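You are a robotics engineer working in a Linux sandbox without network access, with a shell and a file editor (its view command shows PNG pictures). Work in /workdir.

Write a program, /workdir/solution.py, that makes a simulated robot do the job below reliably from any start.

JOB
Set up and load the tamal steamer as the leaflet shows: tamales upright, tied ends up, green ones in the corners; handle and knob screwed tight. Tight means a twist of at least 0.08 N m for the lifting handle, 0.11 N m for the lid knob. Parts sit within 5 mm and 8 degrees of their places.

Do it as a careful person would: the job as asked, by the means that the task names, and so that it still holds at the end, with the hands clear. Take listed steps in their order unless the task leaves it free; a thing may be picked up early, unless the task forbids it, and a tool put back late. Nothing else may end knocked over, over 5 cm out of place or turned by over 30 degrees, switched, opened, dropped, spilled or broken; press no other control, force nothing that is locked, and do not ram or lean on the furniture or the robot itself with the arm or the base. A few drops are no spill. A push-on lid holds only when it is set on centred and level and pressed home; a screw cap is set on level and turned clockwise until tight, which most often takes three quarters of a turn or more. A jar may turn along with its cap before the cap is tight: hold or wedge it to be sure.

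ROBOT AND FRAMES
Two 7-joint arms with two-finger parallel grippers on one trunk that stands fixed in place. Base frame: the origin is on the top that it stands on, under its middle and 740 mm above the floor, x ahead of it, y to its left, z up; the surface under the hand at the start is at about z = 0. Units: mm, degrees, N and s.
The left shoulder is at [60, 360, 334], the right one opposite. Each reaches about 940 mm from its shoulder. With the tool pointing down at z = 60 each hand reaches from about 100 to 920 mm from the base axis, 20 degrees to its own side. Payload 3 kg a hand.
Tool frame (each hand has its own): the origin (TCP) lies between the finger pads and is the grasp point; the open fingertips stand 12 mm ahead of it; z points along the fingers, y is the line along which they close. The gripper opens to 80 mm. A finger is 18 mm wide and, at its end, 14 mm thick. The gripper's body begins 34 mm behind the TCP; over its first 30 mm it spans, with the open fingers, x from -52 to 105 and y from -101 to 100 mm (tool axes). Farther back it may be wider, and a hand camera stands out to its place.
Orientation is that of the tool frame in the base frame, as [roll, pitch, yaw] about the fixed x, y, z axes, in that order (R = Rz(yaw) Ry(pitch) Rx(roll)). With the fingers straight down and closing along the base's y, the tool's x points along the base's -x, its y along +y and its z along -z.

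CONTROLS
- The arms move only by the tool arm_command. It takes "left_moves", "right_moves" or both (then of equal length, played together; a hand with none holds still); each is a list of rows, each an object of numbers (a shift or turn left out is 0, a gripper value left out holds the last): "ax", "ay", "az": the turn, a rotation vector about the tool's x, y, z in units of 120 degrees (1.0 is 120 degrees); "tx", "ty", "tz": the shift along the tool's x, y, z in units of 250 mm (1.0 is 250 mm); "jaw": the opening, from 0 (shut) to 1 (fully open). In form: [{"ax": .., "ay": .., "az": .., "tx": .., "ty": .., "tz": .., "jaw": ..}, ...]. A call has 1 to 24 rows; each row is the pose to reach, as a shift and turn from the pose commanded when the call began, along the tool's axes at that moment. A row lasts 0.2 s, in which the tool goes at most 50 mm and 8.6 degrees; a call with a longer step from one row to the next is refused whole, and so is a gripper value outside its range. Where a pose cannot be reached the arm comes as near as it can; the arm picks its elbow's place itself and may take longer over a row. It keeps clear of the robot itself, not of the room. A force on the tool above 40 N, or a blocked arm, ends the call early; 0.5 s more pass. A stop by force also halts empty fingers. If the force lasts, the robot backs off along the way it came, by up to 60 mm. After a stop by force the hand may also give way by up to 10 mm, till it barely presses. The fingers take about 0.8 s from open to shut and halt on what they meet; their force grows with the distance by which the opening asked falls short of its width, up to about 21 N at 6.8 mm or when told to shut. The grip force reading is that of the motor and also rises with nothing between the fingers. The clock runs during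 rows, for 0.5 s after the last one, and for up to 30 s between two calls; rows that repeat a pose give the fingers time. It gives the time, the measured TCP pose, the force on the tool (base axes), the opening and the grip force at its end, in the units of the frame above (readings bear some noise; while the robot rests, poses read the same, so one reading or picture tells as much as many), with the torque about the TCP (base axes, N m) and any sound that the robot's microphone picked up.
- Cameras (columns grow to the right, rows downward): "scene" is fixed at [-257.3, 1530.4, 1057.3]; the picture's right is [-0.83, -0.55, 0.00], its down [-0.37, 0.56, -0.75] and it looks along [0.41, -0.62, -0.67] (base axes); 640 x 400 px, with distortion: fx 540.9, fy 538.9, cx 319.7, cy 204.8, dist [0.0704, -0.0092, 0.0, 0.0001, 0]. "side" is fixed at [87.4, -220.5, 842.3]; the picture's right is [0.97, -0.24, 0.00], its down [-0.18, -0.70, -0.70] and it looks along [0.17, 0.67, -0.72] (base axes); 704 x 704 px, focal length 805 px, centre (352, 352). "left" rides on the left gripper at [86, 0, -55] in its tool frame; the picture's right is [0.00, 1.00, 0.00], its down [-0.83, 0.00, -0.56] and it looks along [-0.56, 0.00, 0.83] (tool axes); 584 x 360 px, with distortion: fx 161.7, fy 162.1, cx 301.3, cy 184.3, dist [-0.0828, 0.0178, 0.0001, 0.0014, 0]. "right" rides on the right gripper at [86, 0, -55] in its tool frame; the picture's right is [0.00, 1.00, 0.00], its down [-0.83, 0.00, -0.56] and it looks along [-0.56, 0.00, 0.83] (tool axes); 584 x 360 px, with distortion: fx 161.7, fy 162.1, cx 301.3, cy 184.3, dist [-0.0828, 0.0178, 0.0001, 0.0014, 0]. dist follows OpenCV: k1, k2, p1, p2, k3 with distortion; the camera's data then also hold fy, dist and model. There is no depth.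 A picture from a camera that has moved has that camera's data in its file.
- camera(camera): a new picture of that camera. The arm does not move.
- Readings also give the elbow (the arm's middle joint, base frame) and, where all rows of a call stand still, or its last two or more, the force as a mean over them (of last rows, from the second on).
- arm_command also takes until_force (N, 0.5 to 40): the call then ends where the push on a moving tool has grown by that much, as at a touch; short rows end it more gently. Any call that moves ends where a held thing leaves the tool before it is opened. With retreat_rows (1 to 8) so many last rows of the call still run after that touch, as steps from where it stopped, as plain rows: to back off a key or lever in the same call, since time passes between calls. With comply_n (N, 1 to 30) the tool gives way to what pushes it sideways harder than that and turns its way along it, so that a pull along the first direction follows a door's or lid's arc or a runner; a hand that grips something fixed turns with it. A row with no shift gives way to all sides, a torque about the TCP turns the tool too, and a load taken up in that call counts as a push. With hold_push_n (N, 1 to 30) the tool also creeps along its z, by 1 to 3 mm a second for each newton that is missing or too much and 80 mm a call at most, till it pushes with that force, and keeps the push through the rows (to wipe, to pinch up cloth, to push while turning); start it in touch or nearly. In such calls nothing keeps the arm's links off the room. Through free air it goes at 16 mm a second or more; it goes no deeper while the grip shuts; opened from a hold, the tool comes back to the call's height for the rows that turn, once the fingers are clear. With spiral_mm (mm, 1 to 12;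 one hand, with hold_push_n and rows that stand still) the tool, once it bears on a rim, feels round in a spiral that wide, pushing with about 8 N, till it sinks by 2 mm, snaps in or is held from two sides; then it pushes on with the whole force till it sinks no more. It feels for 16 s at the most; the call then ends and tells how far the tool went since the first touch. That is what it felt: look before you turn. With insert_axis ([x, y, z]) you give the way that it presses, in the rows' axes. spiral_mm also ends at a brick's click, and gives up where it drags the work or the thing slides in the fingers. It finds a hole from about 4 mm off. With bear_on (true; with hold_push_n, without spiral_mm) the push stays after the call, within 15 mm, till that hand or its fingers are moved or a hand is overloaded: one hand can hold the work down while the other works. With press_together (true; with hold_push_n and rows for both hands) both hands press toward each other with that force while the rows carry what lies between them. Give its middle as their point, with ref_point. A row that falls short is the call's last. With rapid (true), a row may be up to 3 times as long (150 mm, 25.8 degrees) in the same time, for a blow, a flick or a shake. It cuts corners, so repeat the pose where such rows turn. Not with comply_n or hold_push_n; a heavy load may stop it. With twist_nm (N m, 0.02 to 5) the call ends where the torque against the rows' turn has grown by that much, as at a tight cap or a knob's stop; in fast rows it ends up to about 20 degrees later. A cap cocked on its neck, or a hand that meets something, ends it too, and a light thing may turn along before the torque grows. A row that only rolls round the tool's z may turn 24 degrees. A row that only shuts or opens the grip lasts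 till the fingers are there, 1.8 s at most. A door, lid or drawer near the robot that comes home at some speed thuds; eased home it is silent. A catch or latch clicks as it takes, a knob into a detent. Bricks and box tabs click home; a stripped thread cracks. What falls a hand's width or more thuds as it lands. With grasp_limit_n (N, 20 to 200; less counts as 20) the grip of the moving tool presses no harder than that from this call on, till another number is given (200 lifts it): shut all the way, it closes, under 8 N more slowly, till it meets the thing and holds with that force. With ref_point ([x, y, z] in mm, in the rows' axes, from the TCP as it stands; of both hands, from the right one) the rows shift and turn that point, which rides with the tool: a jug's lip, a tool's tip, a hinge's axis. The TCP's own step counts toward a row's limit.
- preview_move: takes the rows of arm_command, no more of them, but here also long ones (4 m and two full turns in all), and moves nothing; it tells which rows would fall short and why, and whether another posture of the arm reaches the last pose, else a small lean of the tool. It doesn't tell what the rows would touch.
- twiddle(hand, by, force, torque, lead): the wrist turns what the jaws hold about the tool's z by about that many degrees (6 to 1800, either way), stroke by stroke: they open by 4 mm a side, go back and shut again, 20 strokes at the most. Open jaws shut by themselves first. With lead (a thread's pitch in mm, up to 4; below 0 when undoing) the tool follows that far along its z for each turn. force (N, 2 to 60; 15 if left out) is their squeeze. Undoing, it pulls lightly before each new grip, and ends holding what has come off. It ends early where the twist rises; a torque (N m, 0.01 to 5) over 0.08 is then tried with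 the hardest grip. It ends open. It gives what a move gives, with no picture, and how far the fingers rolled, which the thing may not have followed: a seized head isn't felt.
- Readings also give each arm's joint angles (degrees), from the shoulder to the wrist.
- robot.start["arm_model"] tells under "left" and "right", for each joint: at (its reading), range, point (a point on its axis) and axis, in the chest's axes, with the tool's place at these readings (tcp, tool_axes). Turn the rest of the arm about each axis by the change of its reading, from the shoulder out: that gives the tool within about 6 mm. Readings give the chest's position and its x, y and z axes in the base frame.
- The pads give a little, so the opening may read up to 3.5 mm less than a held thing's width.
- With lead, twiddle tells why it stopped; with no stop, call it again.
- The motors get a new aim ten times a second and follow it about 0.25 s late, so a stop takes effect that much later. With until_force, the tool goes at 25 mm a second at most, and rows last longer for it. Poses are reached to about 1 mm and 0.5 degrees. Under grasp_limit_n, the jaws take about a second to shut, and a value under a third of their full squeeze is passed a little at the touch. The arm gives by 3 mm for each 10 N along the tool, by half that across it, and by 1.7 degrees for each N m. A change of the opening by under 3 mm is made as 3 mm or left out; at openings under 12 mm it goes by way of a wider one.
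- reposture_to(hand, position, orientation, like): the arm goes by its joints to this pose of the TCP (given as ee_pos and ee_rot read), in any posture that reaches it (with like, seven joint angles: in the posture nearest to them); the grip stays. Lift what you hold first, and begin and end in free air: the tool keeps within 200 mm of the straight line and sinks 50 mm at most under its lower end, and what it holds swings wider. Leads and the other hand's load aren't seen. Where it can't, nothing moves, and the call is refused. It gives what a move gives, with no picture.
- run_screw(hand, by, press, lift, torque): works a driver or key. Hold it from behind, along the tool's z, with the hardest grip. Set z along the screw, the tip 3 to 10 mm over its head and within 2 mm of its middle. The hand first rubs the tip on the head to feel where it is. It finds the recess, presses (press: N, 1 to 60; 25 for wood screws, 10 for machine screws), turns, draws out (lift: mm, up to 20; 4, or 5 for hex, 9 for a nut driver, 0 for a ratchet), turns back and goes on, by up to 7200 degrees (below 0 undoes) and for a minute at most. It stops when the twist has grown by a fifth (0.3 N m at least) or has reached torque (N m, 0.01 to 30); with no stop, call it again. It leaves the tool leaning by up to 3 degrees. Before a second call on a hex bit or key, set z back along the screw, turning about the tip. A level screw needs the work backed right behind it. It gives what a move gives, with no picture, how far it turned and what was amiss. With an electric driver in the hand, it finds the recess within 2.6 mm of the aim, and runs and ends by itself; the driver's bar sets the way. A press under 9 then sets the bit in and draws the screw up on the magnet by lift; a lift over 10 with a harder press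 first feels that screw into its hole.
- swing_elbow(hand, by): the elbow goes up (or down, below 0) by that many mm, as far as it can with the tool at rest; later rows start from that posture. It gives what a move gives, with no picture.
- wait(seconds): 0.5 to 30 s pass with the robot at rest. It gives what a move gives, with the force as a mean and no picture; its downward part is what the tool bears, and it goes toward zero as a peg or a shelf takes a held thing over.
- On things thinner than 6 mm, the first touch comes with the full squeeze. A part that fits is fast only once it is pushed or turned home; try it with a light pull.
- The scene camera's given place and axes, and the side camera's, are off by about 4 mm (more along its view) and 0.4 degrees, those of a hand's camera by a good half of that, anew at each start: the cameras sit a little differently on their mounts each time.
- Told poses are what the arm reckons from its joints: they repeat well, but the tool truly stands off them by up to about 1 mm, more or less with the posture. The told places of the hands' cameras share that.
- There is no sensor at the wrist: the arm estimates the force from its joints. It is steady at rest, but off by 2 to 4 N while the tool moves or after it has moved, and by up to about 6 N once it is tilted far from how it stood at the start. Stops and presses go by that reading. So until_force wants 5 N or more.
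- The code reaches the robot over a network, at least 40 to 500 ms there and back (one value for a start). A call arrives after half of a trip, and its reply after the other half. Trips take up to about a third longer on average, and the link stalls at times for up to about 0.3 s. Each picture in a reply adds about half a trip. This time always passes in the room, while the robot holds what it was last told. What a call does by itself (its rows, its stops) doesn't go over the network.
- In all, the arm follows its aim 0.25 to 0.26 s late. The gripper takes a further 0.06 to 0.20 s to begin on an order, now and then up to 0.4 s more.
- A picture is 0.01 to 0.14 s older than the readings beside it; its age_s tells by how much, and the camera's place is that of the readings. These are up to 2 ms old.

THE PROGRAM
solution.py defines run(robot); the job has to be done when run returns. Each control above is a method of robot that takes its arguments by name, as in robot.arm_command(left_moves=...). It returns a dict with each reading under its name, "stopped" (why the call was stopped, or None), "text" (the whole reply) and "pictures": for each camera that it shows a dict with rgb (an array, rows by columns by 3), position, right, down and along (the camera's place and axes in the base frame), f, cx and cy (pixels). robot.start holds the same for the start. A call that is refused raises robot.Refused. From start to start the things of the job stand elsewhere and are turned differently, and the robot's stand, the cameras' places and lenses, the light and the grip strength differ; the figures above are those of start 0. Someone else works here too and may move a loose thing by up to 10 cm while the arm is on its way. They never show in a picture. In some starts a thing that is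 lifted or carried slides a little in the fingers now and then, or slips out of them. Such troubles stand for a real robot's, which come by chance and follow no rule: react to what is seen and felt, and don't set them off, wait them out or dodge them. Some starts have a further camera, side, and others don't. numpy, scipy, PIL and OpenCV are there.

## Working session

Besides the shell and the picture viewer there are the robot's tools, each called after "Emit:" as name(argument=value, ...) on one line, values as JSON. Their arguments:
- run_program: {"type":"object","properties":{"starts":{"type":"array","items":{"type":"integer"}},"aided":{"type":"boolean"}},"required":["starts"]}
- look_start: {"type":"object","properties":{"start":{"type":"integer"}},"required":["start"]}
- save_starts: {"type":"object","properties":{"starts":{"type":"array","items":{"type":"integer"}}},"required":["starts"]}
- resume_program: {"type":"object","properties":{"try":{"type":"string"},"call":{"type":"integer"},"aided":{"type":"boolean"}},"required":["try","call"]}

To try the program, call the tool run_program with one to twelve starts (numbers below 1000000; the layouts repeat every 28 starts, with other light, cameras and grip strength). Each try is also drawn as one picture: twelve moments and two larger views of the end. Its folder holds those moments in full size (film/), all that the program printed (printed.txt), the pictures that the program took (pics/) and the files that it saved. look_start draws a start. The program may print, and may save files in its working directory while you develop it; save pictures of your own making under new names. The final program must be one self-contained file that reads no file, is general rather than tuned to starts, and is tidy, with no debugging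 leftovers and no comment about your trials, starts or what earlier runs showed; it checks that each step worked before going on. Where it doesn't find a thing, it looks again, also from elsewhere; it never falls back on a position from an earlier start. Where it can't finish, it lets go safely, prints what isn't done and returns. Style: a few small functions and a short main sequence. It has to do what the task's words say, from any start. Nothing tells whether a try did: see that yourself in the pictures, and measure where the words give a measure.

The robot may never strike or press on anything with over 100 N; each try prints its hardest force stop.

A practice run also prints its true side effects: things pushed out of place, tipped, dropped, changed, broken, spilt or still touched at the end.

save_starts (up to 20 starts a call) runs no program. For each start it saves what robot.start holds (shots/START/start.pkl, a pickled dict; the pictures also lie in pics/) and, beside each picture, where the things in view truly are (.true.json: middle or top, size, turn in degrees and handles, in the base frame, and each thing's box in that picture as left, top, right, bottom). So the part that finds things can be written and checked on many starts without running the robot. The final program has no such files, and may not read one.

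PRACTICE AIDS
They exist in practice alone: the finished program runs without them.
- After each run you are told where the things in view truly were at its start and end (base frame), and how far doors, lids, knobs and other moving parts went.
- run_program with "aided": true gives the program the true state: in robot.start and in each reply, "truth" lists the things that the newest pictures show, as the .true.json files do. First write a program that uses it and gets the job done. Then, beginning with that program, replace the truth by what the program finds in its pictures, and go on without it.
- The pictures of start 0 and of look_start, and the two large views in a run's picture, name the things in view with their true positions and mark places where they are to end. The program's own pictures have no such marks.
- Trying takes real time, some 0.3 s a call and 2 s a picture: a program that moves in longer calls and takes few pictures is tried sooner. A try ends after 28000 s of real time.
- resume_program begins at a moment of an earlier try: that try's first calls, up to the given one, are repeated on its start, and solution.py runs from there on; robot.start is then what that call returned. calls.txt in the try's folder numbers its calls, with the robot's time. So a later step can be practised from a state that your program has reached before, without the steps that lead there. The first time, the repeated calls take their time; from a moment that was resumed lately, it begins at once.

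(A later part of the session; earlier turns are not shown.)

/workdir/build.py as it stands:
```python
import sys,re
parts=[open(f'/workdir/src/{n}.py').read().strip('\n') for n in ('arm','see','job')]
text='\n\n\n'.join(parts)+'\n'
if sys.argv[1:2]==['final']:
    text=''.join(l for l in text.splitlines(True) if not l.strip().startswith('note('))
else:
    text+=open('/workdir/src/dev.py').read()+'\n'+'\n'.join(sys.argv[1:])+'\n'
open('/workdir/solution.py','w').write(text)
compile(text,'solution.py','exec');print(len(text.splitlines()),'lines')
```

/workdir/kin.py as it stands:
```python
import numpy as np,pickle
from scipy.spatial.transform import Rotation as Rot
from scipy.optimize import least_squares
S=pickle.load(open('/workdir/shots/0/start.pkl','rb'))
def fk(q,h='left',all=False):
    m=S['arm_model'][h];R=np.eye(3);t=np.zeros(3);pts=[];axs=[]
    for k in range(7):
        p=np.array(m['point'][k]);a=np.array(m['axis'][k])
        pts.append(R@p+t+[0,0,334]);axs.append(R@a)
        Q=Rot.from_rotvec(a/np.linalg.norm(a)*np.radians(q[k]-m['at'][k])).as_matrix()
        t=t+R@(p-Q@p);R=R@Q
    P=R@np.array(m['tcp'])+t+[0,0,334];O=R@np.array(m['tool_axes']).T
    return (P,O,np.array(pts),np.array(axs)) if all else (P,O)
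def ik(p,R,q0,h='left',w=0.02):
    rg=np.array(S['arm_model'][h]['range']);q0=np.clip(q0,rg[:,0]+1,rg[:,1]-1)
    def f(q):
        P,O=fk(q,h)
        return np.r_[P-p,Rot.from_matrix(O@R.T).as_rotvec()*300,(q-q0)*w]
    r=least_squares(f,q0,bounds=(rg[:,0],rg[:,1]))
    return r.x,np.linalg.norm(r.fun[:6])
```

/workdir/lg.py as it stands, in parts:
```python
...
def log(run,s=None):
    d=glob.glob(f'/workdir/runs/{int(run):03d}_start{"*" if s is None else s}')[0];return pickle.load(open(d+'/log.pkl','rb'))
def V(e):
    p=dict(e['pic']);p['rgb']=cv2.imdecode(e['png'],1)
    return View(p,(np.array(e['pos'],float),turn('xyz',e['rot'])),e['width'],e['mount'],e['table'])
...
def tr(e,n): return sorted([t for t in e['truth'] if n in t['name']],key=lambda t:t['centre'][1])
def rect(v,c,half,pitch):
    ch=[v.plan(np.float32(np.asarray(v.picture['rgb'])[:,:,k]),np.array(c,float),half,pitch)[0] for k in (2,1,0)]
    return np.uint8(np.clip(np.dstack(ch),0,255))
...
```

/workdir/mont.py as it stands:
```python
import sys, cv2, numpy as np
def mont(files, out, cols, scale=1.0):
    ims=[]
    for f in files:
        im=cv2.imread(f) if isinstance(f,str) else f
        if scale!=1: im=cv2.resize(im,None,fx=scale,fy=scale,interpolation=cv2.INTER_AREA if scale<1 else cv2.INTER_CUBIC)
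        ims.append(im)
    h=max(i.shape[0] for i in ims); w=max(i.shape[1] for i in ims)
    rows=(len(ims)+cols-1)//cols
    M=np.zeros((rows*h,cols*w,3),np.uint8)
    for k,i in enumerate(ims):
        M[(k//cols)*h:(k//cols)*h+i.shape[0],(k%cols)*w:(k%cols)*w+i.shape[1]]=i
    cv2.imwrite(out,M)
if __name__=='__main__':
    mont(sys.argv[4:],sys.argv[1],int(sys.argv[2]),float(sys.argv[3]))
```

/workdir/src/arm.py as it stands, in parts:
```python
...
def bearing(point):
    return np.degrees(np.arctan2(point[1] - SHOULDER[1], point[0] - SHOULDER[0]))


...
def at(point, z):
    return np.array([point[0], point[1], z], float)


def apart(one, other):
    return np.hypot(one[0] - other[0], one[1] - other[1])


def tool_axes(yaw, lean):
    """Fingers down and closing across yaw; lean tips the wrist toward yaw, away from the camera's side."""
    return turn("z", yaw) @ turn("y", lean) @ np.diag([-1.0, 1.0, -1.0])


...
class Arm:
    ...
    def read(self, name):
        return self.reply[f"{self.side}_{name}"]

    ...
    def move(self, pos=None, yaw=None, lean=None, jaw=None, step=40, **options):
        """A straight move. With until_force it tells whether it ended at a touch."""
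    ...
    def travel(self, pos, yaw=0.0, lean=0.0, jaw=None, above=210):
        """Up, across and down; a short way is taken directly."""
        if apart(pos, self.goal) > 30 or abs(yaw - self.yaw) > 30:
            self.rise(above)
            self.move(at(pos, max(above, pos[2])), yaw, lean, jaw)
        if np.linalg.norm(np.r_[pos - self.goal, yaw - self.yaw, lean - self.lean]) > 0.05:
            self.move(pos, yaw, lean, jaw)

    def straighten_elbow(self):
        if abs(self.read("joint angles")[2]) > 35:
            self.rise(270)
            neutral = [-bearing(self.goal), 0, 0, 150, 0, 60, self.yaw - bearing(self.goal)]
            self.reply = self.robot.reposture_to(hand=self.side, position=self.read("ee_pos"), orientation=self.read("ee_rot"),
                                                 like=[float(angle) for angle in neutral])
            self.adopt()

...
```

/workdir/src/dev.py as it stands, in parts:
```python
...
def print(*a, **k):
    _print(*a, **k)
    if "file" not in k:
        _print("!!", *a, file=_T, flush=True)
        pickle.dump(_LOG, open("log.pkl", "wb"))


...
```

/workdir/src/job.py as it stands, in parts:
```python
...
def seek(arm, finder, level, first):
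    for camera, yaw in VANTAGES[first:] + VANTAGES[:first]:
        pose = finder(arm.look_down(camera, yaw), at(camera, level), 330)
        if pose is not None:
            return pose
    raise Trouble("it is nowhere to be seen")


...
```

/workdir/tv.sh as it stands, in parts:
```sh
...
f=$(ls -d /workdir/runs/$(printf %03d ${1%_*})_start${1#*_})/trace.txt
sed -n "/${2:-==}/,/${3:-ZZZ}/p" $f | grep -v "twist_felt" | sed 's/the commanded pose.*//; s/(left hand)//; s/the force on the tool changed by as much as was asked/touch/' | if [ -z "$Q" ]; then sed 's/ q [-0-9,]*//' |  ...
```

View /workdir/runs/043_start7/film.png

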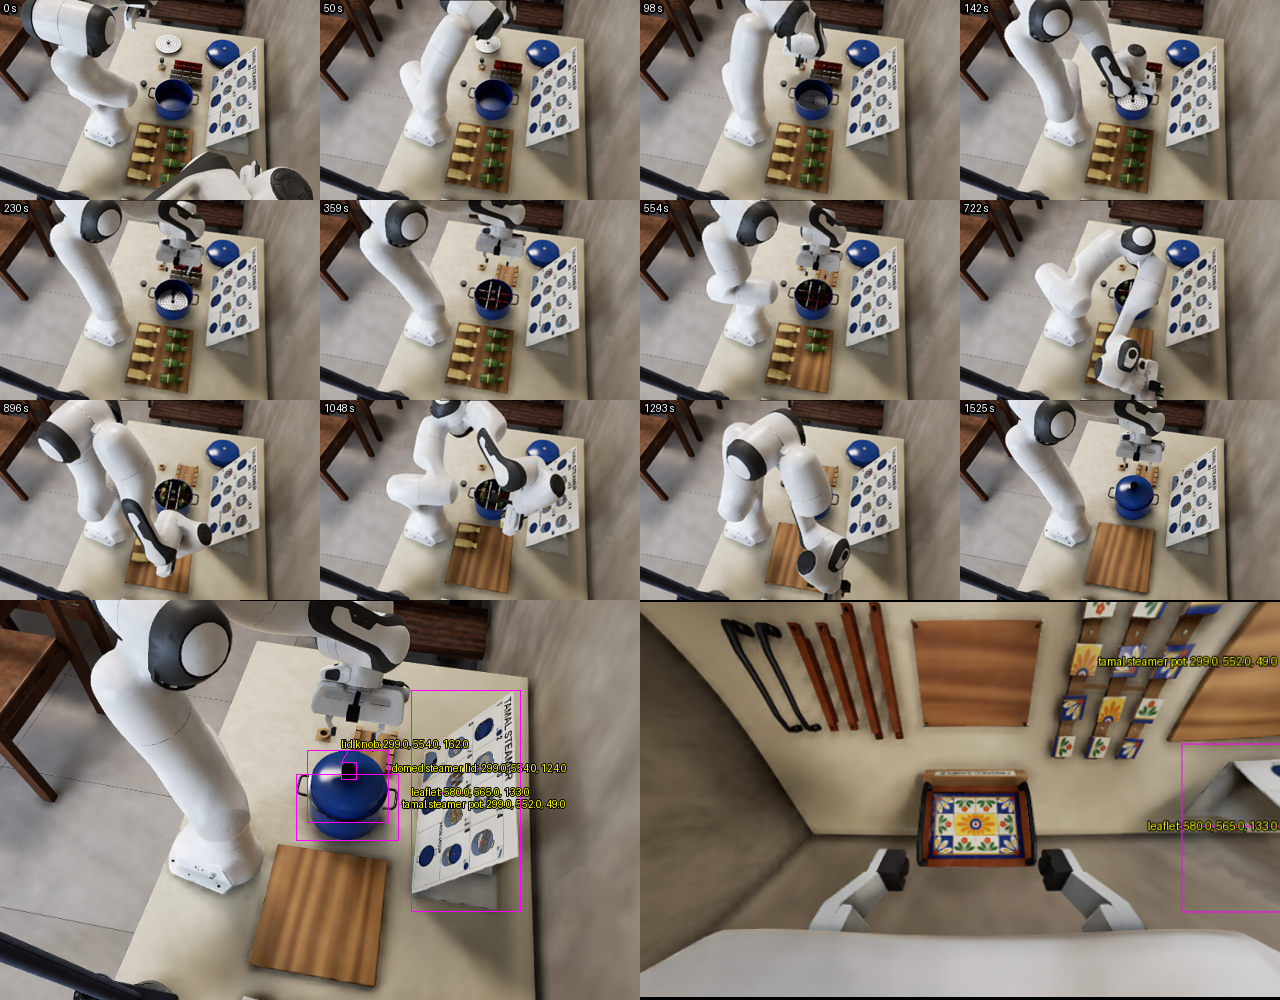

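```bash
cd /workdir && ls shots | wc -l; ls shots/7/pics; grep -n "def choose_spot" -A22 src_029/job.py | cut -c1-170; python3 - <<'E'
from lg import *
ims=[]
for s in (2,7,27):
    L=log(43,s)
    k=[i for i,e in enumerate(L) if e['tag']=='look_down' and abs(e['pos'][1]-260)<5][0]
    v=V(L[k]);im=rect(v,[450,130,0],330,1.5)
    im=np.ascontiguousarray(im[::-1,::-1])
    for y in range(-100,401,100):
        c=int((130+330-y)/1.5);cv2.line(im,(c,0),(c,8),(0,0,255),2);cv2.putText(im,str(y),(c-15,22),0,.4,(0,0,255))
    for x in range(200,701,100):
        r=int((450+330-x)/1.5);cv2.line(im,(0,r),(8,r),(0,0,255),2);cv2.putText(im,str(x),(10,r+4),0,.4,(0,0,255))
    ims.append(im)
mont(ims,'v/a.png',3)
E
```

```text
40
000_left.json
000_left.png
000_left.true.json
000_right.json
000_right.png
000_right.true.json
000_scene.json
000_scene.png
000_scene.true.json
000_side.json
000_side.png
000_side.true.json
```

View /workdir/v/a.png

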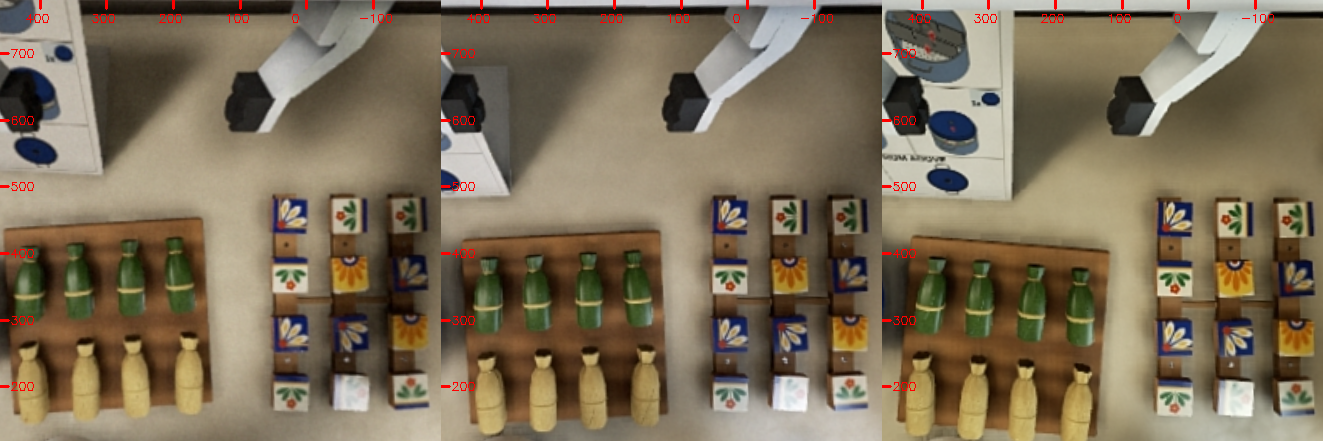

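```bash
cd /workdir && python3 - <<'E'
from lg import *
from kin import ik,fk
for sp,yaw in [((480,130),0),((480,130),20),((500,100),-70),((550,70),-55),((550,70),-70),((550,70),-90),((580,60),-70),((600,30),-70),((600,30),-90)]:
    q=np.array([-bearing(sp),20,0,120,0,60,yaw-bearing(sp)]);o=[]
    for l in range(30,-57,-2):
        q,e=ik(at(sp,118 if l>-56 else 91),tool_axes(yaw,l),q,w=0.05)
        if l in (30,-10,-30,-56): o.append((q.round().astype(int).tolist(),round(e)))
    print(sp,yaw,*o)
E
cat exp/e12.py | head -20
```

```text
(480, 130) 0 ([22, 22, 2, 120, 12, 65, 17], 0) ([34, 10, -6, 147, -14, 15, 42], 0) ([41, 12, -18, 142, -96, 8, 119], 2) ([-52, 67, 72, 154, -152, 82, 119], 0)
(480, 130) 20 ([19, 20, 4, 125, 21, 60, 28], 0) ([37, 10, -8, 145, -19, 19, 67], 0) ([57, 12, -29, 144, -73, 18, 119], 0) ([119, 67, -71, 151, -30, -10, 119], 0)
(500, 100) -70 ([40, 26, -4, 115, -16, 65, -24], 0) ([23, 14, 8, 140, 14, 19, -53], 0) ([-8, 18, 42, 140, 70, 7, -109], 0) ([-20, 27, 42, 138, 116, 30, -167], 0)
(550, 70) -55 ([37, 36, -3, 98, -9, 75, -17], 0) ([26, 21, 5, 130, 7, 21, -32], 0) ([-9, 27, 41, 138, 24, -6, -55], 0) ([-37, 64, 59, 141, 0, -33, -69], 11)
(550, 70) -70 ([40, 34, -5, 101, -14, 71, -27], 0) ([23, 21, 7, 129, 10, 23, -50], 0) ([-10, 26, 42, 134, 42, 5, -86], 0) ([-46, 72, 71, 137, 30, -18, -112], 0)
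(550, 70) -90 ([44, 31, -7, 108, -22, 62, -39], 0) ([21, 22, 9, 127, 12, 28, -72], 0) ([0, 24, 29, 129, 44, 23, -105], 0) ([-20, 37, 43, 126, 73, 32, -144], 0)
(580, 60) -70 ([40, 39, -6, 93, -14, 74, -29], 0) ([23, 25, 6, 122, 9, 26, -49], 0) ([-6, 29, 36, 128, 35, 8, -80], 0) ([-42, 71, 69, 132, 27, -14, -108], 0)
(600, 30) -70 ([41, 45, -6, 82, -12, 79, -29], 0) ([25, 29, 6, 115, 8, 29, -46], 0) ([0, 32, 32, 123, 30, 9, -73], 0) ([-36, 70, 66, 126, 22, -13, -100], 0)
(600, 30) -90 ([45, 41, -9, 91, -19, 69, -43], 0) ([23, 30, 7, 113, 9, 33, -68], 0) ([3, 32, 27, 117, 34, 25, -95], 0) ([-21, 48, 48, 115, 58, 25, -131], 0)
def _run(robot):
    arm = Arm(robot, "left"); park(Arm(robot, "right"))
    rng = np.random.default_rng(int(abs(robot.start["left_ee_pos"][0]) * 10 + abs(robot.start["pictures"]["scene"]["position"][0]) * 100))
    f = open('out.txt', 'w')
    arm.table = table_colour(arm.look_down((330, 800, 400), -90))
    T = _LOG[-1]['truth']
    arm.look_down((290, 680, 340), 0); T = T + _LOG[-1]['truth']
    def drop(name, pos, width, yaw, lean=0):
        arm.travel(pos + 60 * UP, yaw, lean, jaw=width + 10, above=150)
        try:
            take(arm, pos, width, yaw, lean, room=10)
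            h = rng.uniform(45, 100)
            arm.move(pos + h * UP)
        except Trouble as t:
            print(name, t, file=f); h = -1
        arm.jaws(width + 8); robot.wait(seconds=1)
        arm.rise(200)
        arm.look_down((pos[0], pos[1], 290), 0)
        print(name, round(h), [(t['centre'], t['yaw'], t['tilt']) for t in _LOG[-1]['truth'] if name in t['name']], file=f, flush=True)
    H = [t for t in T if 'handle' in t['name']][0]
```

```bash
cd /workdir && cat > exp/e13.py <<'E'
def _run(robot):
    arm = Arm(robot, "left"); Arm(robot, "right").travel(np.array([420.0, -360.0, 380.0]), above=380)
    f = open('out.txt', 'w')
    for spot, yaw in [((535, 65), -90), ((535, 110), -90), ((535, 65), -80), ((535, 110), -80), ((520, 80), -100)]:
        for pick, py in [((410, 200, 118), 0), ((262, 367, 118), -34)]:
            o = []
            try:
                arm.travel(np.array(pick, float), py, 30, jaw=20)
                o.append(arm.read("joint angles"))
                arm.move(at(spot, 150), yaw); o.append(arm.read("joint angles"))
                arm.move(lean=-30); o.append(arm.read("joint angles"))
                arm.move(lean=-58); o.append(arm.read("joint angles")); t = arm.reply["clock"]
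                arm.move(at(spot, 120)); o.append(arm.read("joint angles"))
                arm.move(at(spot, 150))
                arm.move(lean=30); o.append(arm.read("joint angles"))
            except Trouble as t:
                o.append([999]); 
            print(spot, yaw, *[",".join(str(round(a)) for a in q) for q in o], file=f, flush=True)
            arm.travel(np.array([400., 300, 220]), 0, 30); arm.straighten_elbow()
E
python3 build.py "$(cat exp/e13.py)"
```

```text
1122 lines
```

Emit:
run_program(starts=[7], aided=true)

```text
start 7: the program ran to its end; ended at 207 s after 104 calls; force stops 0; side effects: none; picture: runs/044_start7/film.png
truly, at the start (base frame, mm): tamal steamer pot middle [299.0, 551.0, 49.0], turned -89.0 degrees; steaming rack middle [199.0, 957.0, 25.0], turned -116.0 degrees; silver divider middle [340.0, 734.0, 33.0], turned 0.0 degrees; red divider middle [340.0, 802.0, 33.0], turned 0.0 degrees; silver divider middle [340.0, 700.0, 33.0], turned 0.0 degrees; red divider middle [340.0, 768.0, 33.0], turned 0.0 degrees; banana-leaf tamal middle [353.0, 377.0, 28.0], turned -91.0 degrees; banana-leaf tamal middle [356.0, 312.0, 28.0], turned -86.0 degrees; banana-leaf tamal middle [358.0, 239.0, 28.0], turned -89.0 degrees; banana-leaf tamal middle [361.0, 174.0, 28.0], turned -84.0 degrees; corn-husk tamal middle [218.0, 377.0, 28.0], turned -85.0 degrees; corn-husk tamal middle [221.0, 303.0, 28.0], turned -90.0 degrees; corn-husk tamal middle [223.0, 236.0, 28.0], turned -87.0 degrees; corn-husk tamal middle [226.0, 162.0, 28.0], turned -92.0 degrees; domed steamer lid middle [523.0, 943.0, 34.0], turned -71.0 degrees; lifting handle middle [195.0, 780.0, 39.0], turned -90.0 degrees
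truly, at the end (base frame, mm): tamal steamer pot middle [299.0, 551.0, 49.0], turned -89.0 degrees; steaming rack middle [199.0, 957.0, 25.0], turned -116.0 degrees; silver divider middle [340.0, 734.0, 33.0], turned 0.0 degrees; red divider middle [340.0, 802.0, 33.0], turned 0.0 degrees; silver divider middle [340.0, 700.0, 33.0], turned 0.0 degrees; red divider middle [340.0, 768.0, 33.0], turned 0.0 degrees; banana-leaf tamal middle [353.0, 377.0, 28.0], turned -91.0 degrees; banana-leaf tamal middle [356.0, 312.0, 28.0], turned -86.0 degrees; banana-leaf tamal middle [358.0, 239.0, 28.0], turned -89.0 degrees; banana-leaf tamal middle [361.0, 174.0, 28.0], turned -84.0 degrees; corn-husk tamal middle [218.0, 377.0, 28.0], turned -85.0 degrees; corn-husk tamal middle [221.0, 303.0, 28.0], turned -90.0 degrees; corn-husk tamal middle [223.0, 236.0, 28.0], turned -87.0 degrees; corn-husk tamal middle [226.0, 162.0, 28.0], turned -92.0 degrees; domed steamer lid middle [523.0, 943.0, 34.0], turned -71.0 degrees; lifting handle middle [195.0, 780.0, 39.0], turned -90.0 degrees
```

```bash
cd /workdir && cat runs/044_start7/out.txt
```

```text
(535, 65) -90 -89,-32,110,136,40,72,-11 -91,-42,124,110,11,63,-62 -112,-20,140,129,70,41,-117 -122,-24,140,130,97,65,-142 -121,-30,140,129,100,68,-145 -84,-51,115,110,22,65,-69
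(535, 65) -90 15,-16,-9,173,-20,53,-11 34,26,4,109,-27,67,-35 -4,18,34,132,43,24,-102 -22,26,45,130,78,38,-141 -21,31,44,129,78,35,-145 34,26,5,109,-27,67,-35
(535, 110) -90 22,11,-2,139,12,60,11 32,22,4,116,-29,64,-37 -3,15,28,135,48,28,-109 -17,20,33,133,78,46,-142 -16,26,33,132,78,44,-146 30,22,5,116,-30,63,-36
(535, 110) -90 16,-16,-10,173,-20,53,-10 31,23,4,115,-29,64,-37 -1,14,26,134,48,29,-109 -15,20,31,133,79,46,-143 -15,25,31,131,79,45,-146 31,22,4,116,-29,63,-37
(535, 65) -80 22,11,-2,139,12,60,12 34,28,5,106,-23,71,-29 -6,18,37,134,47,17,-95 -29,28,55,132,90,27,-146 -27,34,52,131,91,25,-152 34,28,5,106,-23,71,-29
(535, 65) -80 16,-16,-10,173,-21,53,-10 33,28,5,106,-23,71,-29 -3,18,34,134,48,18,-96 -26,26,52,132,92,29,-147 -24,32,49,131,93,27,-152 34,28,4,106,-23,71,-30
(535, 110) -80 23,11,-2,139,12,60,11 32,24,3,112,-24,68,-32 -3,14,29,137,54,21,-104 -18,19,36,136,91,40,-146 -17,24,35,134,92,38,-151 30,24,4,113,-25,68,-31
(535, 110) -80 16,-17,-10,173,-21,53,-10 31,24,4,113,-24,68,-31 -4,14,31,136,53,22,-104 -16,18,34,136,92,41,-146 -15,23,33,134,93,39,-151 31,24,4,113,-24,68,-31
(520, 80) -100 22,11,-1,139,12,60,12 33,22,6,118,-32,61,-40 -2,16,30,133,42,32,-110 -17,23,36,130,68,49,-140 -16,28,35,129,68,46,-143 32,21,7,118,-33,61,-40
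(520, 80) -100 15,-16,-10,173,-20,53,-11 32,21,6,118,-33,61,-40 -1,16,28,133,44,32,-112 -14,23,33,130,69,49,-140 -14,28,32,129,69,47,-143 34,21,5,118,-33,61,-40
```

```bash
cd /workdir && for s in 2 7 27; do echo "--- $s"; sed -n '/green tamal/,/corn tamal/p' runs/043_start$s/trace.txt | egrep "survey \[|jaws<close|^!!|look [0-9]" | grep -B2 -A0 "survey\|jaws\|!!" | grep -v "^--" | awk '/look/{l=$2;next} /survey/{printf "%s %s", l, $0; next} /jaws/{print "  =>",$5,$6,$7,$13,$14; next} {print}' | cut -c1-170; done; python3 - <<'E'
from lg import *
for s in (2,7):
    L=log(43,s)
    for i,e in enumerate(L):
        if e['tag']=='survey' and 'green' in e['step']:
            t=min(tr(e,'banana'),key=lambda t:apart(t['centre'],np.array(e['pos'])+[-40,70,0]));print(s,i,t['centre'],t['yaw'],t.get('tilt'),t['size'])
E
```

```text
--- 2
33    # survey [378.45, 198.3, 30.3, 7.55, 1.77, 9.33]  => 419.2,203.7,31.3 y8 l30 20.1 11.7
37    # survey [497.67, 159.32, 47.65, 17.46, -90.0, 0.0]  => 497.9,159.2,91.0 y18 l30 20.7 16.7
41    # survey [375.71, 264.29, 29.4, 2.37, 1.57, 14.73]  => 416.7,266.1,29.8 y2 l30 20.1 12.0
45    # survey [491.81, 160.09, 47.78, 3.23, -90.0, 0.0]  => 492.2,160.2,91.1 y3 l30 20.1 9.3
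49    # survey [372.0, 336.92, 30.63, 5.4, 1.37, 6.71]  => 412.8,340.5,31.5 y5 l30 17.3 0.1
!! Trouble with a green tamal: the grip missed.
53    # survey [367.53, 271.89, 29.2, 0.83, 1.46, 11.54]  => 408.7,271.8,30.2 y1 l30 20.1 12.4
57    # survey [492.69, 160.37, 48.72, 3.84, -90.0, 0.0]  => 492.6,160.4,91.4 y4 l30 20.4 12.7
61    # survey [368.93, 402.68, 29.05, 0.12, 1.35, 10.51]  => 409.8,402.2,29.8 y-0 l30 20.1 14.1
65    # survey [492.23, 160.93, 46.56, 16.43, -90.0, 0.0]  => 492.6,160.8,89.7 y16 l30 20.7 18.1
--- 7
36    # survey [360.23, 174.86, 29.7, 6.33, 0.88, 12.15]  => 401.0,178.8,31.3 y6 l30 19.7 16.3
40    # survey [473.78, 132.31, 47.84, 2.1, -90.0, 0.0]  => 473.9,132.5,90.1 y2 l30 19.7 15.9
44    # survey [357.49, 240.62, 28.11, 1.21, 0.49, 5.19]  => 398.2,241.1,29.6 y1 l30 19.4 14.5
48    # survey [472.03, 131.01, 48.17, -4.78, -90.0, 0.0]  => 472.6,131.2,90.7 y-5 l30 19.2 16.1
52    # survey [354.62, 313.06, 29.4, 4.53, 1.79, -13.5]  => 395.3,316.6,30.3 y5 l30 19.2 13.9
!! Trouble with a green tamal: the arm fell short of a pose.
57    # survey [355.06, 313.59, 29.57, 5.51, 0.69, 8.95]  => 396.5,317.5,31.9 y5 l30 19.0 9.7
61    # survey [482.5, 130.98, 47.85, 3.62, -90.0, 0.0]  => 483.1,131.0,90.3 y4 l30 19.4 12.4
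65    # survey [352.11, 378.61, 29.02, -0.32, 1.64, 6.31]  => 393.7,377.8,30.2 y0 l30 19.4 14.4
!! Trouble with a green tamal: the arm fell short of a pose.
70    # survey [351.49, 379.23, 27.53, 0.47, 5.5, 76.78]  => 392.5,379.7,29.2 y1 l30 18.2 18.4
74    # survey [470.94, 131.72, 47.88, 10.93, -90.0, 0.0]  => 471.4,131.9,90.8 y11 l30 19.2 12.9
--- 27
36    # survey [337.08, 172.04, 29.27, -0.59, 1.15, 12.29]  => 378.5,171.6,30.2 y-1 l30 20.2 13.7
!! Trouble with a green tamal: the arm fell short of a pose.
41    # survey [335.56, 171.44, 29.83, -1.54, 1.27, 12.95]  => 376.9,169.9,31.3 y-1 l30 20.0 12.4
!! Trouble with a green tamal: the arm fell short of a pose.
46    # survey [334.9, 171.87, 29.17, -3.95, 1.52, 13.24]  => 376.2,168.6,30.2 y-4 l30 20.2 14.4
!! Trouble with a green tamal: it slipped out of the fingers.
50    # survey [336.46, 172.5, 30.16, -5.92, 2.06, 3.14]  => 377.7,168.1,31.0 y-6 l30 20.0 13.4
!! Trouble with a green tamal: the arm fell short of a pose.
!! Not done: a green tamal, a green tamal, a green tamal, a green tamal, a corn tamal, a corn tamal, a corn tamal, a corn tamal, the lid, the knob, tightening the knob
2 33 [378.0, 199.0, 28.0] -83.0 90 [36.0, 29.0, 98.0]
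2 37 [497.0, 159.0, 49.0] -90.0 0 [36.0, 29.0, 98.0]
2 41 [375.0, 265.0, 28.0] -88.0 90 [36.0, 29.0, 98.0]
2 45 [491.0, 160.0, 49.0] -90.0 0 [36.0, 29.0, 98.0]
2 49 [372.0, 337.0, 28.0] -85.0 90 [36.0, 29.0, 98.0]
2 53 [367.0, 272.0, 28.0] -90.0 90 [36.0, 29.0, 98.0]
2 57 [492.0, 160.0, 49.0] -90.0 0 [36.0, 29.0, 98.0]
2 61 [368.0, 403.0, 28.0] -90.0 90 [36.0, 29.0, 98.0]
2 65 [492.0, 161.0, 49.0] -90.0 0 [36.0, 29.0, 98.0]
7 36 [361.0, 174.0, 28.0] -84.0 90 [36.0, 29.0, 98.0]
7 40 [475.0, 131.0, 49.0] -90.0 0 [36.0, 29.0, 98.0]
7 44 [358.0, 239.0, 28.0] -89.0 90 [36.0, 29.0, 98.0]
7 48 [473.0, 129.0, 49.0] -90.0 0 [36.0, 29.0, 98.0]
7 52 [356.0, 312.0, 28.0] -86.0 90 [36.0, 29.0, 98.0]
7 57 [356.0, 312.0, 28.0] -84.0 90 [36.0, 29.0, 98.0]
7 61 [484.0, 129.0, 49.0] -90.0 0 [36.0, 29.0, 98.0]
7 65 [353.0, 377.0, 28.0] -91.0 90 [36.0, 29.0, 98.0]
7 70 [352.0, 378.0, 28.0] -91.0 90 [36.0, 29.0, 98.0]
7 74 [472.0, 130.0, 49.0] -90.0 0 [36.0, 29.0, 98.0]
```

```bash
cd /workdir && sed -n '/look 65/,/look 73/p' runs/043_start7/trace.txt | grep -v "look\|# " | sed 's/ q [-0-9,]*//; s/the commanded pose.*//; s/(left hand)//' | cut -c1-150; ls exp; grep -l "banana" exp/*; grep -il "broken" runs/*/*.txt | head -20
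```

```text
648 l travel<pinch n2 393.6,378.8,139.5 y0 l30 F -0.1,-2.0,0.3 T -0.2 w 38.4 0.1
650 l travel<pinch n3 392.9,377.5,54.5 y-0 l30 F -0.2,0.5,1.7 T -0.07 w 38.4 0.1
652 l lower<close_on n5 393.7,377.7,30.2 y-0 l30 F -0.1,0.1,3.5 T -0.07 w 38.4 0.0
653 l jaws<close_on n1 393.7,377.8,30.2 y0 l30 F 0.0,0.2,3.3 T -0.09 w 19.4 14.4
655 l stand_up<take_upright_tamal n6 393.2,378.5,118.7 y0 l30 F -0.6,0.0,-2.2 T -0.16 w 19.2 14.4
658 l stand_up<take_upright_tamal n7 479.3,132.2,118.5 y-0 l30 F -0.4,1.6,-0.8 T 0.03 w 19.2 14.4
661 l stand_up<take_upright_tamal n8 478.8,132.1,119.1 y0 l-30 F 0.6,-0.8,-2.1 T -0.11 w 19.2 14.1
663 l stand_up<take_upright_tamal n4 478.0,133.1,119.7 y-0 l-49 F 0.4,0.9,-2.4 T -0.16 w 19.2 13.7
!! Trouble with a green tamal: the arm fell short of a pose.
664 l travel<recover n3 477.0,133.9,235.2 y0 l-49 F -0.2,0.0,-4.2 T -0.12 w 19.2 14.3
668 l travel<recover n11 392.6,378.8,234.3 y-0 l30 F 0.1,-0.7,-1.3 T -0.19 w 19.2 13.8
669 l travel<recover n4 392.8,378.5,89.1 y-0 l30 F -0.5,0.3,0.5 T -0.08 w 19.2 14.4
670 l travel<seat n1 393.6,377.8,60.4 y-0 l30 F 0.5,0.7,1.1 T 0.0 w 19.2 14.0
673 l lower<seat n10 392.8,378.1,30.7 y-1 l30 F 0.4,-0.1,0.9 T 0.12 w 19.2 13.7
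674 l jaws<release n1 393.0,378.2,30.6 y-1 l30 F 0.4,-0.1,1.7 T 0.1 w 29.3 0.0
676 l recover n6 393.4,377.9,234.5 y-1 l30 F 1.0,1.1,-1.0 T 0.12 w 29.3 0.0
682 l straighten_elbow<inspect n3 296.7,607.7,269.6 y90 l34 F -0.6,0.7,-1.5 T -0.08 w 79.9 0.1
694 l travel<close_in n6 389.4,380.1,141.0 y0 l30 F 0.6,0.4,1.3 T -0.04 w 79.9 0.1
696 l survey<take_upright_tamal n2 388.9,311.2,140.7 y0 l30 F -0.2,1.7,-0.5 T -0.05 w 79.9 0.1
699 l travel<pinch n2 392.3,378.6,139.6 y1 l30 F 0.5,0.7,1.2 T -0.1 w 38.4 0.0
701 l travel<pinch n3 392.3,379.8,51.6 y1 l30 F 0.3,1.0,1.2 T -0.04 w 38.4 0.1
703 l lower<close_on n5 392.4,379.6,29.2 y1 l30 F 0.7,0.8,2.6 T 0.05 w 38.4 0.0 stopped in row 5 : the force on the tool changed by as much as was ask
705 l lower<close_on n1 392.4,379.6,29.2 y1 l30 F 1.0,1.4,1.8 T 0.1 w 38.4 0.0 stopped in row 1 : the force on the tool changed by as much as was aske
707 l jaws<close_on n1 392.5,379.7,29.2 y1 l30 F 1.1,1.4,1.3 T 0.07 w 18.2 18.4
709 l stand_up<take_upright_tamal n6 392.1,378.8,118.3 y1 l30 F -1.2,0.1,-1.0 T -0.14 w 18.0 17.3
711 l stand_up<take_upright_tamal n7 477.7,131.7,117.6 y-0 l30 F -0.5,3.1,-0.3 T 0.06 w 18.0 17.2
714 l stand_up<take_upright_tamal n9 478.1,131.8,118.4 y-0 l-30 F 0.5,0.7,-3.1 T -0.09 w 18.0 17.1
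718 l stand_up<take_upright_tamal n4 478.1,132.7,117.8 y0 l-56 F -0.2,0.0,-2.0 T -0.04 w 18.0 17.0
719 l stand_up<take_upright_tamal n1 478.5,131.5,99.6 y-0 l-56 F 0.1,0.5,0.1 T -0.13 w 18.0 16.9
721 l lower<stand_up n6 478.4,132.3,89.7 y-0 l-56 F 0.5,0.0,0.9 T 0.01 w 18.0 17.3 stopped in row 6 : the force on the tool changed by as much as was 
722 l lower<stand_up n1 478.3,131.4,89.7 y0 l-56 F -0.3,0.8,5.7 T -0.09 w 18.0 16.3
724 l jaws<release n1 478.2,131.4,89.6 y0 l-56 F 0.2,0.5,-0.3 T -0.14 w 37.9 0.1
725 l stand_up<take_upright_tamal n2 479.1,132.7,139.6 y0 l-56 F 1.6,-1.1,-3.5 T -0.1 w 37.9 0.1
728 l travel<close_in n12 478.9,132.0,139.9 y-0 l30 F -0.8,1.3,0.2 T -0.11 w 79.7 0.0
730 l travel<close_in n1 499.7,131.4,139.5 y-0 l30 F -1.3,0.0,0.3 T 0.06 w 79.7 0.1
e1.py
e10.py
e11.py
e12.py
e13.py
e2.py
e3.py
e4.py
e5.py
e6.py
e7.py
e8.py
e9.py
exp/e1.py
exp/e10.py
exp/e2.py
exp/e3.py
exp/e4.py
exp/e5.py
exp/e6.py
exp/e7.py
exp/e9.py
```

```bash
cd /workdir && cat exp/e10.py; ls -d runs/03[0-9]* | tr '\n' ' '; for d in runs/03[3-9]*; do [ -f $d/out.txt ] && echo "== $d" && head -12 $d/out.txt | cut -c1-200; done; ls runs/043_start7
```

```text
def _run(robot):
    arm = Arm(robot, "left"); park(Arm(robot, "right"))
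    arm.jaws(0); strength = arm.read("grip_force") * 1.28
    arm.look_down(*VANTAGES[1])
    def greens(): return sorted([t for t in _LOG[-1]['truth'] if 'banana' in t['name']], key=lambda t: t['centre'][1])
    G = greens()
    def rd(r): return '%.1f/%.0f%s' % (r['left_gripper_width'], r['left_grip_force'], 'S' if r['stopped'] else '')
    def J(v, **k): return robot.arm_command(left_moves=[{'jaw': v / 80}], **k)
    def goto(t):
        for h in (70, 22):
            pose = np.array([*t['centre'][:2], 14, t['yaw'] + 90])
            yaw, lean = way_to_grip(pose)
            arm.travel(tuft(pose) + h * UP, yaw, lean, jaw=38, above=100)
            if h == 70:
                arm.look()
                t = min(greens(), key=lambda u: apart(u['centre'], t['centre']))
        arm.lower(tuft(pose))
    f = open('out.txt', 'w')
    ask = 20 - max(2.3, 72 / strength)
    print('strength %.0f ask %.1f' % (strength, ask), file=f)
    for t in G[:3]:
        goto(t)
        o = []
        for k in range(4):
            o.append(rd(J(ask, grasp_limit_n=20)) + '>' + rd(robot.wait(seconds=3 if k < 2 else 0.5))); J(38, grasp_limit_n=200)
        print(*o, file=f, flush=True)
    arm.rise(150)
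runs/030_start3 runs/030_start7 runs/031_start7 runs/032_start7 runs/033_start7 runs/034_start7 runs/035_start0 runs/035_start3 runs/035_start7 runs/036_start7 runs/037_start7 runs/038_start3 runs/038_start6 runs/038_start7 runs/039_start40 runs/039_start41 runs/039_start42 runs/039_start43 runs/039_start44 runs/039_start45 runs/039_start46 runs/039_start47 == runs/033_start7
every row is in reach
21.2 21.8/5(1.8) 21.6/4(1.1) 21.6/4(1.1) 21.6/4(1.1) 21.6/4(1.2) 21.8/4(1.1) 21.8/4(1.3) 21.8/5(1.1) 21.8/4(1.5) 21.8/4(1.1) 21.8/4(1.1) 21.8/5(1.2) 21.8/4(1.1) 21.6/4(1.3) 21.8/5(1.2) 21.8/4(1.1) 21.
20.6 21.8/18(1.6) 21.8/13(1.3) 21.8/13(1.1) 21.8/13(1.4) 21.8/13(1.3) 21.8/13(1.3) 21.8/14(1.4) 21.8/13(1.3) 21.8/14(1.2) 21.8/13(1.1) 21.8/14(1.1) 21.8/13(1.8) 21.8/9(1.8) 21.8/9(1.8) 21.8/9(1.7) 21.
20.0 21.6/13(1.1) 21.6/13(1.1) 21.6/13(1.1) 21.6/12(1.1) 21.6/13(1.1) 21.6/13(1.3) 21.6/13(1.1) 21.6/8(1.2) 21.6/13(1.1) 21.6/13(1.3) 21.6/14(1.1) 21.6/13(1.1) 21.6/13(1.1) 21.6/13(1.2) 21.6/13(1.1) 2
19.2 21.6/18(1.3) 21.6/18(1.3) 21.6/18(1.3) 21.6/18(1.3) 21.6/17(1.3) 21.6/17(1.1) 21.6/17(1.6) 21.6/18(1.1) 21.6/18(1.3) 21.6/17(1.3) 21.4/16(1.6) 21.6/18(1.3) 21.6/18(1.3) 21.6/18(1.4) 21.6/18(1.1) 
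== runs/036_start7
19.2 then 21.6 19.2/1(1.1)>22.1/0(1.4) 19.2/0(1.1)>22.1/0(1.4) 19.2/0(1.3)>22.1/0(1.4)
19.2 then 21.0 19.2/0(1.2)>22.1/0(1.4) 19.2/0(1.1)>22.1/0(1.4) 19.2/0(1.4)>22.1/0(1.4)
19.2 then 20.4 19.2/0(1.1)>19.2/0(0.9) 19.2/0(1.1)>19.2/0(0.9) 19.2/0(1.1)>19.2/0(0.9)
19.2 then 22.2 19.2/0(1.3)>22.1/0(1.4) 19.2/0(1.1)>22.1/0(1.4) 19.2/0(1.2)>22.1/0(0.9)
rows 19.2,0,21.6 21.8/0(1.9) 21.8/0(2.0) 21.8/0(1.9) 21.8/0(1.9) 21.1/0(1.9)
rows 19.2,1,21.6 22.1/0(1.9) 22.1/0(2.4) 22.1/0(2.0) 22.1/0(1.9) 22.1/0(1.9)
rows 19.2,2,21.6 21.4/0(2.0) 22.3/0(1.9) 22.3/0(1.9) 22.3/0(1.9) 22.3/0(1.9)
from 80 19.2/0(1.5) 18.7/0(1.5) 18.7/0(1.5) 19.7/0(1.5) 19.0/0(2.1)
from 50 19.0/0(1.3) 19.0/0(1.3) 19.0/0(1.3) 19.0/0(1.3) 19.0/0(1.3)
from 26 19.0/0(1.3) 19.0/0(1.1) 19.0/0(1.1) 19.0/0(1.1) 19.0/0(1.1)
from 23 19.0/0(1.5) 19.0/0(1.4) 19.0/0(1.4) 19.0/0(1.4) 19.0/0(1.4)
ask 18.2 18.0/0(1.1) 18.0/0(1.1) 18.0/0(1.1)
== runs/037_start7
19.2 then 21.6 21.8/23(1.3)>21.8/44(1.5) 21.8/22(1.1)>21.8/44(1.4) 21.8/22(1.2)>21.8/44(1.4)
19.2 then 21.0 21.8/22(1.1)>21.8/4(1.4) 21.8/22(1.1)>21.8/4(1.5) 21.8/22(1.1)>21.8/4(0.9)
19.2 then 20.4 21.8/22(1.3)>21.8/13(1.4) 21.8/22(1.1)>21.8/13(1.4) 21.8/23(1.1)>21.8/13(1.4)
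rows 19.2,0,21.6 21.8/1(1.9) 22.1/0(1.9) 22.1/0(1.9) 21.8/3(2.0)
rows 19.2,0,20.5 21.6/12(1.9) 21.6/9(2.4) 21.6/9(2.0) 21.6/9(2.4)
rows 19.2,1,21.6 21.6/9(1.9) 21.6/43(1.9) 21.6/9(1.9) 21.6/9(1.9)
rows 19.2,1,20.5 21.6/9(1.9) 21.6/9(1.9) 21.6/8(1.9) 21.6/8(1.9)
rows 19.2,2,21.6 21.8/2(2.5) 21.8/1(2.4) 22.1/3(2.5) 21.8/3(2.4)
rows 19.2,2,20.5 21.6/10(1.9) 21.6/10(2.0) 21.6/10(1.9) 21.6/9(1.9)
from 80 21.6/21(1.5) 21.6/21(1.5) 21.6/22(1.5) 21.4/16(1.9) 21.4/17(1.5)
from 50 21.4/16(1.5) 21.4/16(1.5) 21.4/17(1.5) 21.4/17(1.1) 21.4/17(1.3)
from 26 21.4/17(1.3) 21.4/17(1.1) 21.4/16(1.4) 21.4/17(1.3) 21.4/16(1.3)
== runs/038_start3
A 18.5/15>18.7/9 18.4/18>18.5/11 18.1/18>18.1/13 18.1/17>18.1/11 18.0/17>18.1/11 17.8/17>17.9/12
B 19.4/18>19.1/17 19.0/18>18.9/17 18.5/17>18.5/16 18.6/14>18.6/14 18.1/14>18.1/13 18.3/13>18.1/13
C 19.2/15>18.9/10 19.0/8>19.0/9 18.9/8>18.9/9 18.8/10>18.7/11 18.6/11>18.7/10 18.9/9>18.9/8
D 17.9/0>17.9/0 17.9/0>17.9/0 17.9/0>17.9/0 17.9/0>17.9/0 17.9/0>17.9/0 17.9/0>17.9/0
== runs/038_start6
A 19.2/16>19.0/12 18.2/19>18.5/10 18.0/18>18.5/10 18.0/19>18.5/10 18.0/18>18.5/10 18.0/18>18.5/10
B 19.7/20>19.7/19 19.7/19>19.2/17 19.2/17>19.2/17 19.2/17>19.2/16 19.2/17>19.2/17 19.2/17>19.2/17
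C 19.2/16>19.2/15 19.4/14>19.4/14 19.2/15>19.2/15 19.4/14>19.4/14 19.4/14>19.4/14 19.4/14>19.4/14
D 19.7/14>19.7/14 19.9/11>19.9/11 19.9/14>19.7/14 19.9/14>19.7/14 19.7/15>19.7/14 19.7/14>19.7/14
== runs/038_start7
A 19.7/16>19.2/9 18.2/18>18.5/14 18.2/19>18.5/14 18.2/17>18.5/14 18.2/17>18.5/14 18.2/17>18.5/14
B 18.7/17>18.5/17 18.2/19>18.2/13 18.2/13>18.2/12 18.0/16>18.0/15 18.2/14>18.2/13 18.2/14>18.2/14
C 19.4/15>19.2/14 19.2/15>19.2/14 19.2/11>19.2/12 19.2/11>19.2/12 19.0/15>19.0/15 19.0/15>19.0/14
D 15.8/40S>17.8/0 17.8/0>17.8/0 17.8/0>17.8/0 17.8/0>17.8/0 17.8/0>17.8/0 17.8/0>17.8/0
== runs/039_start40
strength 41 ask 17.7
20.0/12>20.0/12 20.0/15>20.0/15 20.0/14>20.0/15 20.0/16>20.0/15
20.0/16>20.0/15 20.0/12>20.0/11 20.0/12>20.0/11 20.0/12>20.0/11
20.0/11>20.0/12 20.0/14>19.6/13 20.0/12>20.0/11 20.0/11>20.0/11
== runs/039_start41
strength 27 ask 17.4
20.1/10>20.1/10 20.1/10>20.1/10 19.8/12>19.8/12 20.1/10>20.1/10
20.1/10>20.1/10 20.1/9>20.1/9 20.1/10>20.1/10 20.1/9>20.1/10
20.1/10>20.1/10 19.8/12>19.8/12 20.1/10>20.1/10 20.1/10>20.1/10
== runs/039_start42
strength 23 ask 16.9
19.8/11>19.8/11 19.6/13>19.6/12 19.8/12>19.8/11 19.6/13>19.6/13
19.8/12>19.8/12 19.8/14>20.0/12 19.8/13>20.0/12 19.8/13>19.8/12
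19.6/11>19.6/11 19.6/11>19.6/11 19.6/11>19.6/11 19.6/11>19.6/11
== runs/039_start43
strength 25 ask 17.1
20.5/9>20.5/10 20.1/10>20.1/10 20.1/10>20.1/10 20.1/10>20.1/10
20.1/10>20.1/10 20.5/10>20.5/10 20.5/10>20.5/10 20.5/10>20.5/11
20.1/10>20.1/10 20.1/9>20.1/9 20.1/10>20.1/10 20.1/10>20.1/10
== runs/039_start44
strength 25 ask 17.2
20.0/16>20.0/17 20.0/16>20.0/15 20.0/15>20.0/15 19.8/14>19.8/14
20.0/15>19.5/14 19.8/14>19.5/14 19.8/13>19.5/13 19.5/13>19.5/14
20.2/16>20.2/16 20.2/14>20.2/15 20.2/16>20.2/16 20.2/16>20.2/16
== runs/039_start45
strength 30 ask 17.6
20.2/14>19.9/14 20.0/14>19.8/14 20.3/12>20.2/12 20.3/13>20.3/14
20.0/14>19.9/14 20.0/11>20.0/11 19.9/12>19.9/12 19.9/12>19.9/12
20.2/16>20.2/15 20.2/13>20.2/12 20.2/15>20.2/15 20.2/14>20.2/15
== runs/039_start46
strength 44 ask 17.7
19.5/19>19.5/18 19.8/16>19.8/16 19.8/15>19.8/16 19.8/16>19.8/17
19.8/15>19.8/15 19.8/15>19.8/15 19.8/15>19.8/15 19.8/15>19.8/15
19.8/20>19.8/20 19.8/21>19.8/20 19.5/15>19.5/15 19.8/16>19.5/16
== runs/039_start47
strength 30 ask 17.6
20.5/9>20.5/10 20.3/11>20.3/12 20.3/11>20.3/10 20.5/9>20.5/9
20.0/11>20.0/11 20.3/11>20.3/11 20.3/11>20.3/11 20.3/11>20.3/11
20.3/11>20.3/11 20.3/11>20.3/10 20.3/11>20.3/11 20.3/11>20.3/11
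calls.txt
film
film.png
log.pkl
pics
printed.txt
solution.py
trace.txt
```

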